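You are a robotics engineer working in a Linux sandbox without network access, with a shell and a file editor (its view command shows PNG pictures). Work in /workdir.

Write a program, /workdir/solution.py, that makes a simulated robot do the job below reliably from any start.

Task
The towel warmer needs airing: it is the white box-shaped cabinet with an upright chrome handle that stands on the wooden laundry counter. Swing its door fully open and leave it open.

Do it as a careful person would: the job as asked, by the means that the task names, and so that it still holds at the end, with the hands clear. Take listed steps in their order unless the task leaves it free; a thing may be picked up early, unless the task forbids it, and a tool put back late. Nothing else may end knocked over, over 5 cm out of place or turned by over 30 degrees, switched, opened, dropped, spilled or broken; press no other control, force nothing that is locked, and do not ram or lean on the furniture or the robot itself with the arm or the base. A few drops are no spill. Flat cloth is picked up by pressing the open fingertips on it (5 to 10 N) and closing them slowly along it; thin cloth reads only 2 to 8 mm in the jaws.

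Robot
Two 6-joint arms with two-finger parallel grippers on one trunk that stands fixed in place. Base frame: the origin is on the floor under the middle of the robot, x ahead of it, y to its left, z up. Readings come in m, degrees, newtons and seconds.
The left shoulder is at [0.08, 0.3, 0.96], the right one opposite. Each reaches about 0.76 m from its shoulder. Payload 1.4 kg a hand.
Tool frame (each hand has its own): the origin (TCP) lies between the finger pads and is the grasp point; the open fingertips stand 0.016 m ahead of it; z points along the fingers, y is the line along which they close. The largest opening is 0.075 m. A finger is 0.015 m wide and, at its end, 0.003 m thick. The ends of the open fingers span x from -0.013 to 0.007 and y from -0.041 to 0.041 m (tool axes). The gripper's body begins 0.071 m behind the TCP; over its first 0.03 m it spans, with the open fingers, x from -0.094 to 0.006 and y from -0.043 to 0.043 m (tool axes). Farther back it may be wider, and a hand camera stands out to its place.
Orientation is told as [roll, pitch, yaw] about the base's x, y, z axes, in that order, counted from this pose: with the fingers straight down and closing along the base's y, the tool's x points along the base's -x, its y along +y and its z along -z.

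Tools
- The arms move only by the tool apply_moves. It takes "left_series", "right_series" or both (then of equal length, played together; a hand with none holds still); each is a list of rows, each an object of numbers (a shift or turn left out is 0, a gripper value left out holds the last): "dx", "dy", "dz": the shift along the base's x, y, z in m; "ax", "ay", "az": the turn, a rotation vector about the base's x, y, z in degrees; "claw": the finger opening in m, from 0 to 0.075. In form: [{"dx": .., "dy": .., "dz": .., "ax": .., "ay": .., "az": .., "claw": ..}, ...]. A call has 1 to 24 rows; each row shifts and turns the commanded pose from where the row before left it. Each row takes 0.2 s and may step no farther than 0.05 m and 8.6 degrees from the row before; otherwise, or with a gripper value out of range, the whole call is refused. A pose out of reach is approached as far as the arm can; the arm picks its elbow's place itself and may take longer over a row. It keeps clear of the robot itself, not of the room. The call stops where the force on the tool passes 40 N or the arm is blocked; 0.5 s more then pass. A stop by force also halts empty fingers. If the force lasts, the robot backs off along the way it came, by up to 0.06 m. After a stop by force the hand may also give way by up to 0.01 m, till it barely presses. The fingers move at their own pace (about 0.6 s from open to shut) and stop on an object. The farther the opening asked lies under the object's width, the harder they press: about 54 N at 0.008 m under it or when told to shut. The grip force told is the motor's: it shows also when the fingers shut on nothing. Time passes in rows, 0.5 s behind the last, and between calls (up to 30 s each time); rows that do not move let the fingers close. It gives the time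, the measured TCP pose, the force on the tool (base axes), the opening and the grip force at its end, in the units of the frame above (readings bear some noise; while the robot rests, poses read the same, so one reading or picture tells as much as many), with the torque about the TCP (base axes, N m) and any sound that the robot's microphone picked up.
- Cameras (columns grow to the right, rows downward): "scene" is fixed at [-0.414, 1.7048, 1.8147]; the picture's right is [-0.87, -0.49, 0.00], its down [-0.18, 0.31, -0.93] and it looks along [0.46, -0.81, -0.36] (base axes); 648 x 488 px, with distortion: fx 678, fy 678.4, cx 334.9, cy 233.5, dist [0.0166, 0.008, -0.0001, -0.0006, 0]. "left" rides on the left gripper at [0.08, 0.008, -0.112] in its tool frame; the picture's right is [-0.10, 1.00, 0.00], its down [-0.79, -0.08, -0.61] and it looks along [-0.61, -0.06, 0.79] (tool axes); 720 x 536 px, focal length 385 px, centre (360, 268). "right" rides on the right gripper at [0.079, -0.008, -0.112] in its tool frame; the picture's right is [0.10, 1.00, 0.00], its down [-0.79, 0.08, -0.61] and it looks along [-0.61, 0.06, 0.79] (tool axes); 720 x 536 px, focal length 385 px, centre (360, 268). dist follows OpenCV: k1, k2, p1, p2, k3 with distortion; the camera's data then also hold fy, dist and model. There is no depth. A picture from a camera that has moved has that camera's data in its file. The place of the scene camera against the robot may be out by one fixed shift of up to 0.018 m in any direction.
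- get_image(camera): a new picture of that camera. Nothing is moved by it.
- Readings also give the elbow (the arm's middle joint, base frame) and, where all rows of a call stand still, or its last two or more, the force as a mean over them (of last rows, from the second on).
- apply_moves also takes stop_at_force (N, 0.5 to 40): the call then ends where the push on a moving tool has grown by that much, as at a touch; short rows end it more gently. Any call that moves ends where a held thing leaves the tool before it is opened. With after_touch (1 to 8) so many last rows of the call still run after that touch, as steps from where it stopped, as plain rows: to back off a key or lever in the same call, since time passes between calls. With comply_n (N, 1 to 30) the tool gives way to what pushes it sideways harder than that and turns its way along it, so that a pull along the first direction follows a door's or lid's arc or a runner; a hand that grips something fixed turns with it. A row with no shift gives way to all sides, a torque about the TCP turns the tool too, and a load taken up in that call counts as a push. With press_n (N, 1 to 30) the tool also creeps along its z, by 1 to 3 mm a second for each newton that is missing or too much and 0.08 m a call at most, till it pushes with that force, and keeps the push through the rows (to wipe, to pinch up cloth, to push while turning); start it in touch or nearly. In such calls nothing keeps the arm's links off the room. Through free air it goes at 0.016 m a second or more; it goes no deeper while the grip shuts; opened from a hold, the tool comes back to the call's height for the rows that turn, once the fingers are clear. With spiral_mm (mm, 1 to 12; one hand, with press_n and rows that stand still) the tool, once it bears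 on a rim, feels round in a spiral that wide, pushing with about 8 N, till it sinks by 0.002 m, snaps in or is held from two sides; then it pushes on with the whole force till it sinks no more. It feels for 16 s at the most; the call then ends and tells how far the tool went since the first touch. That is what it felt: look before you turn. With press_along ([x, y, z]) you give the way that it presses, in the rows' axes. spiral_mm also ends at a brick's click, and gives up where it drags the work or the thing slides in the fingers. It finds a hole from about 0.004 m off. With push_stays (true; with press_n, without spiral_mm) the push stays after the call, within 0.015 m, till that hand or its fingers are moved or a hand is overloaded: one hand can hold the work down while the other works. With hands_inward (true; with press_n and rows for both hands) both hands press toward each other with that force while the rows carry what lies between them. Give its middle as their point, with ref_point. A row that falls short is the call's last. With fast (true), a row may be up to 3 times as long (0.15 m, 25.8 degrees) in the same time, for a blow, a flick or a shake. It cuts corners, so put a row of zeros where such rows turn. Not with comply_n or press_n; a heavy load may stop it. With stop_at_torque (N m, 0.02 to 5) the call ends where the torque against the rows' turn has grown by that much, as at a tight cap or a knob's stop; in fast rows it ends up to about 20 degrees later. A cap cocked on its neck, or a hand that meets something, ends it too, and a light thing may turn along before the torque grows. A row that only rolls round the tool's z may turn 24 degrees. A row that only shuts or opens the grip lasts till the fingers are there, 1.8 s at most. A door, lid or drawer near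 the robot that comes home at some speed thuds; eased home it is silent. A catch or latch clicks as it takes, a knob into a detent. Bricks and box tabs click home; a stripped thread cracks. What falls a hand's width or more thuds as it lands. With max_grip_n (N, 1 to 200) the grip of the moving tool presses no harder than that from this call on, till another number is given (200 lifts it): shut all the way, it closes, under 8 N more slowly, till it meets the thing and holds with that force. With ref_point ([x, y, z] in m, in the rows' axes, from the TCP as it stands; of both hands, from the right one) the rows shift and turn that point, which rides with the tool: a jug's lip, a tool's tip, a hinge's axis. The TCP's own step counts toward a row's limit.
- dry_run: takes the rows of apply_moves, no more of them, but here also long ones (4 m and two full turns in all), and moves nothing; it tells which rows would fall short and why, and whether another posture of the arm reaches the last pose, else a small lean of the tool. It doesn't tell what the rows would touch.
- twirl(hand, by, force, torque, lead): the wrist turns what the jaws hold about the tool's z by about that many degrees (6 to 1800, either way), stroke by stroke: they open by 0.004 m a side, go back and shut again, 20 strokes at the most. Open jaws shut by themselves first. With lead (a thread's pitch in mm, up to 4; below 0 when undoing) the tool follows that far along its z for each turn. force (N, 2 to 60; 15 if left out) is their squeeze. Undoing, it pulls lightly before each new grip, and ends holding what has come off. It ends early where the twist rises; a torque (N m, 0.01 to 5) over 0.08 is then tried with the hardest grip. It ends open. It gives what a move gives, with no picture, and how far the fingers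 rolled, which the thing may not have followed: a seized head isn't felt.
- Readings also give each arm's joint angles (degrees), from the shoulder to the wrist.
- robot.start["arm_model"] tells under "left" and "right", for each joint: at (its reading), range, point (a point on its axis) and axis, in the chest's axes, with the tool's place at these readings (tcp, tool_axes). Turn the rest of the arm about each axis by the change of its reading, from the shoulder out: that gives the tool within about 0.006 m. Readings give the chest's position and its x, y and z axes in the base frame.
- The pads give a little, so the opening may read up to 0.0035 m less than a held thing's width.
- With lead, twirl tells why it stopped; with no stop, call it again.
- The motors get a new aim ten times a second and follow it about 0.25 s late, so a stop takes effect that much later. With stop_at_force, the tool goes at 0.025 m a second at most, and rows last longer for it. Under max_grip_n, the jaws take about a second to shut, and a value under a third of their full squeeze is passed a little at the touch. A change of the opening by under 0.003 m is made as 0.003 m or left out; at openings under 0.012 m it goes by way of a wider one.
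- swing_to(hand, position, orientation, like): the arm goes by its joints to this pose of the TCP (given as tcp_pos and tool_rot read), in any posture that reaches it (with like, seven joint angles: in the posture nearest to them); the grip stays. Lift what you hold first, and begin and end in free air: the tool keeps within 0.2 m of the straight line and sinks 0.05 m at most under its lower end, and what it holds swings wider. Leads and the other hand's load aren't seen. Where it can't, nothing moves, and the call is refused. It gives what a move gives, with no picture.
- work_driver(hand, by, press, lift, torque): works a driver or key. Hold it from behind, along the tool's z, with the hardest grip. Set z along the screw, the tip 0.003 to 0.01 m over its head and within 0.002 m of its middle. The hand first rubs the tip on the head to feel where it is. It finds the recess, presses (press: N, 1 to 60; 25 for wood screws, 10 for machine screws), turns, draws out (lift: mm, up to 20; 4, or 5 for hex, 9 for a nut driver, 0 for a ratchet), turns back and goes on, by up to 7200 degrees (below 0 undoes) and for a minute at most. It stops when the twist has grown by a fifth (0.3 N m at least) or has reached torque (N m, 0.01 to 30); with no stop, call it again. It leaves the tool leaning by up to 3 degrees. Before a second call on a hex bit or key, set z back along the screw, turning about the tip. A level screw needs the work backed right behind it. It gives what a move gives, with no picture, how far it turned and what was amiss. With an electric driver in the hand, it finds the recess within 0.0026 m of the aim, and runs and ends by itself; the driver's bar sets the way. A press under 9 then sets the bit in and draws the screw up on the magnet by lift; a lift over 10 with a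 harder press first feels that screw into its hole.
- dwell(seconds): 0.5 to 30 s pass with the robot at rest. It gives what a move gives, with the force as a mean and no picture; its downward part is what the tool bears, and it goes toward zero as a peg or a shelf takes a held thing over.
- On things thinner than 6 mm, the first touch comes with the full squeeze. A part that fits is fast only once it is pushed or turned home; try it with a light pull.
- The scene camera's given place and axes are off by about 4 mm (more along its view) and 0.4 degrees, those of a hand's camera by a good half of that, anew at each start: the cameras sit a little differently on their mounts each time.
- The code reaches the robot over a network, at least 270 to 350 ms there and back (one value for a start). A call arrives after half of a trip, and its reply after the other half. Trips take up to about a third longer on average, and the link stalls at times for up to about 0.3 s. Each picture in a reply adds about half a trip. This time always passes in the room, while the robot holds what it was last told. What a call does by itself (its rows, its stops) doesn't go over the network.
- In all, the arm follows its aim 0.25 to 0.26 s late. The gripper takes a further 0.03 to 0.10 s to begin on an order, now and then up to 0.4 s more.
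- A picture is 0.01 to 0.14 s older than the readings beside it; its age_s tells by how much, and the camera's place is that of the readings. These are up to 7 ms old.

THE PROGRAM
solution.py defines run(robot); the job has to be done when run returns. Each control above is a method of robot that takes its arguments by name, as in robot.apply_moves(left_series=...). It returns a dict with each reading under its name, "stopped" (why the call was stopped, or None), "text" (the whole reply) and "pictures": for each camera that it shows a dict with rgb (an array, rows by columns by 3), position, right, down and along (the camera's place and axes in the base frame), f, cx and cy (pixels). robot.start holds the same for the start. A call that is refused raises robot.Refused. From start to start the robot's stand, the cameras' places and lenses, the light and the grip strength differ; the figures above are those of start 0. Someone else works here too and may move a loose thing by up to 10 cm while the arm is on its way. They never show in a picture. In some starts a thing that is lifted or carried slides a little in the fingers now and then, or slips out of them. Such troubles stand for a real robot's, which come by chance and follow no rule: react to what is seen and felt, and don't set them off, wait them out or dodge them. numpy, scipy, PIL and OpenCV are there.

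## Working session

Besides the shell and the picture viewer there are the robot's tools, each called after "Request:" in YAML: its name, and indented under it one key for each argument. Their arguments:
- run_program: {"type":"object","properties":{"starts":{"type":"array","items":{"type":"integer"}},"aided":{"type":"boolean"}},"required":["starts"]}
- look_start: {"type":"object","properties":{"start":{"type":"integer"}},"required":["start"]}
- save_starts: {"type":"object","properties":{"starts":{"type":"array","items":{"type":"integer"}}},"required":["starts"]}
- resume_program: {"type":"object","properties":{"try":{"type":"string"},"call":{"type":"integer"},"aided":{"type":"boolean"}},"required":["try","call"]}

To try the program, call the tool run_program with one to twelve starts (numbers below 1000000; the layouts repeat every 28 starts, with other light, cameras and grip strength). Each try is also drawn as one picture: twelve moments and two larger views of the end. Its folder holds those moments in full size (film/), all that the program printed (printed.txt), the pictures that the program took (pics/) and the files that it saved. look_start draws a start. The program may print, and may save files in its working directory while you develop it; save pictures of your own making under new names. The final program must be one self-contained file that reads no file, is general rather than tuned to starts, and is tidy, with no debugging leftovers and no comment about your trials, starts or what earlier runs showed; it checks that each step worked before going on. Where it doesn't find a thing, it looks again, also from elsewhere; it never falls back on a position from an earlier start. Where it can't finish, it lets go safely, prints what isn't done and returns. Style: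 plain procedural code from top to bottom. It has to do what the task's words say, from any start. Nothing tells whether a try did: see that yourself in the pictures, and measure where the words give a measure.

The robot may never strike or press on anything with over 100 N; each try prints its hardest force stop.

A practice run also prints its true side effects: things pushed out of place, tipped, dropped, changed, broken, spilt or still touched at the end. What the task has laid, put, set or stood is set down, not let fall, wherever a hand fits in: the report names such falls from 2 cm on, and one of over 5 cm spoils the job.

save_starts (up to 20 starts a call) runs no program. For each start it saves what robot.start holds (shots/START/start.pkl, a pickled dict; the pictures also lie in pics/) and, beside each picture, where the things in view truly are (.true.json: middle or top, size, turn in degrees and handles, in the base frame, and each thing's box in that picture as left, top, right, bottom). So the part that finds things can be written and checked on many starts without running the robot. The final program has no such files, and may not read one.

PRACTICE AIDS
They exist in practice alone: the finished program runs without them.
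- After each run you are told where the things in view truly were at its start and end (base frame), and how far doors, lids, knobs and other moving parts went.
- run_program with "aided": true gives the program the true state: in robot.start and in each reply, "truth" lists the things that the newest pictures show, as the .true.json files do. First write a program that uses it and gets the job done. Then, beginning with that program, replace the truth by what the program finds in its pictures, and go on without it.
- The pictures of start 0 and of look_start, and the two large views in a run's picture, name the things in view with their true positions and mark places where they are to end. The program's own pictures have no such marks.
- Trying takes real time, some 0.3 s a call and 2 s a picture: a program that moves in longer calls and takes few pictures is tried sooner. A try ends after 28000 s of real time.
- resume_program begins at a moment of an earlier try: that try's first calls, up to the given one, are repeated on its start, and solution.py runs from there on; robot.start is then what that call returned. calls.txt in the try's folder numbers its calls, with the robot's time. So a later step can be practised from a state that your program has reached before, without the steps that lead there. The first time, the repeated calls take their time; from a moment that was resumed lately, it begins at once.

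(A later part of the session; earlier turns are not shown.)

View /workdir/runs/022_start1013/film.png

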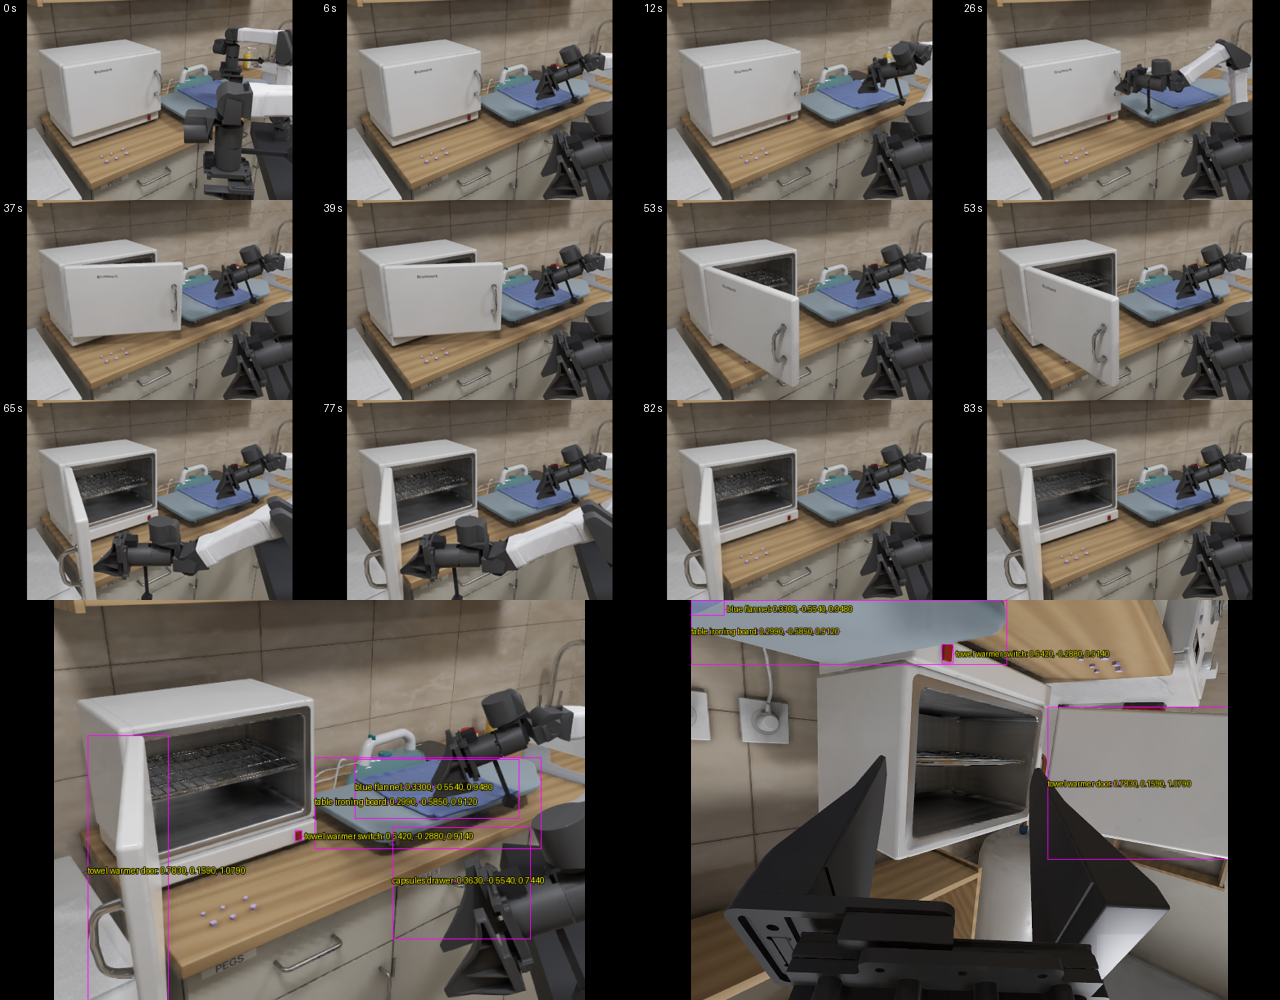

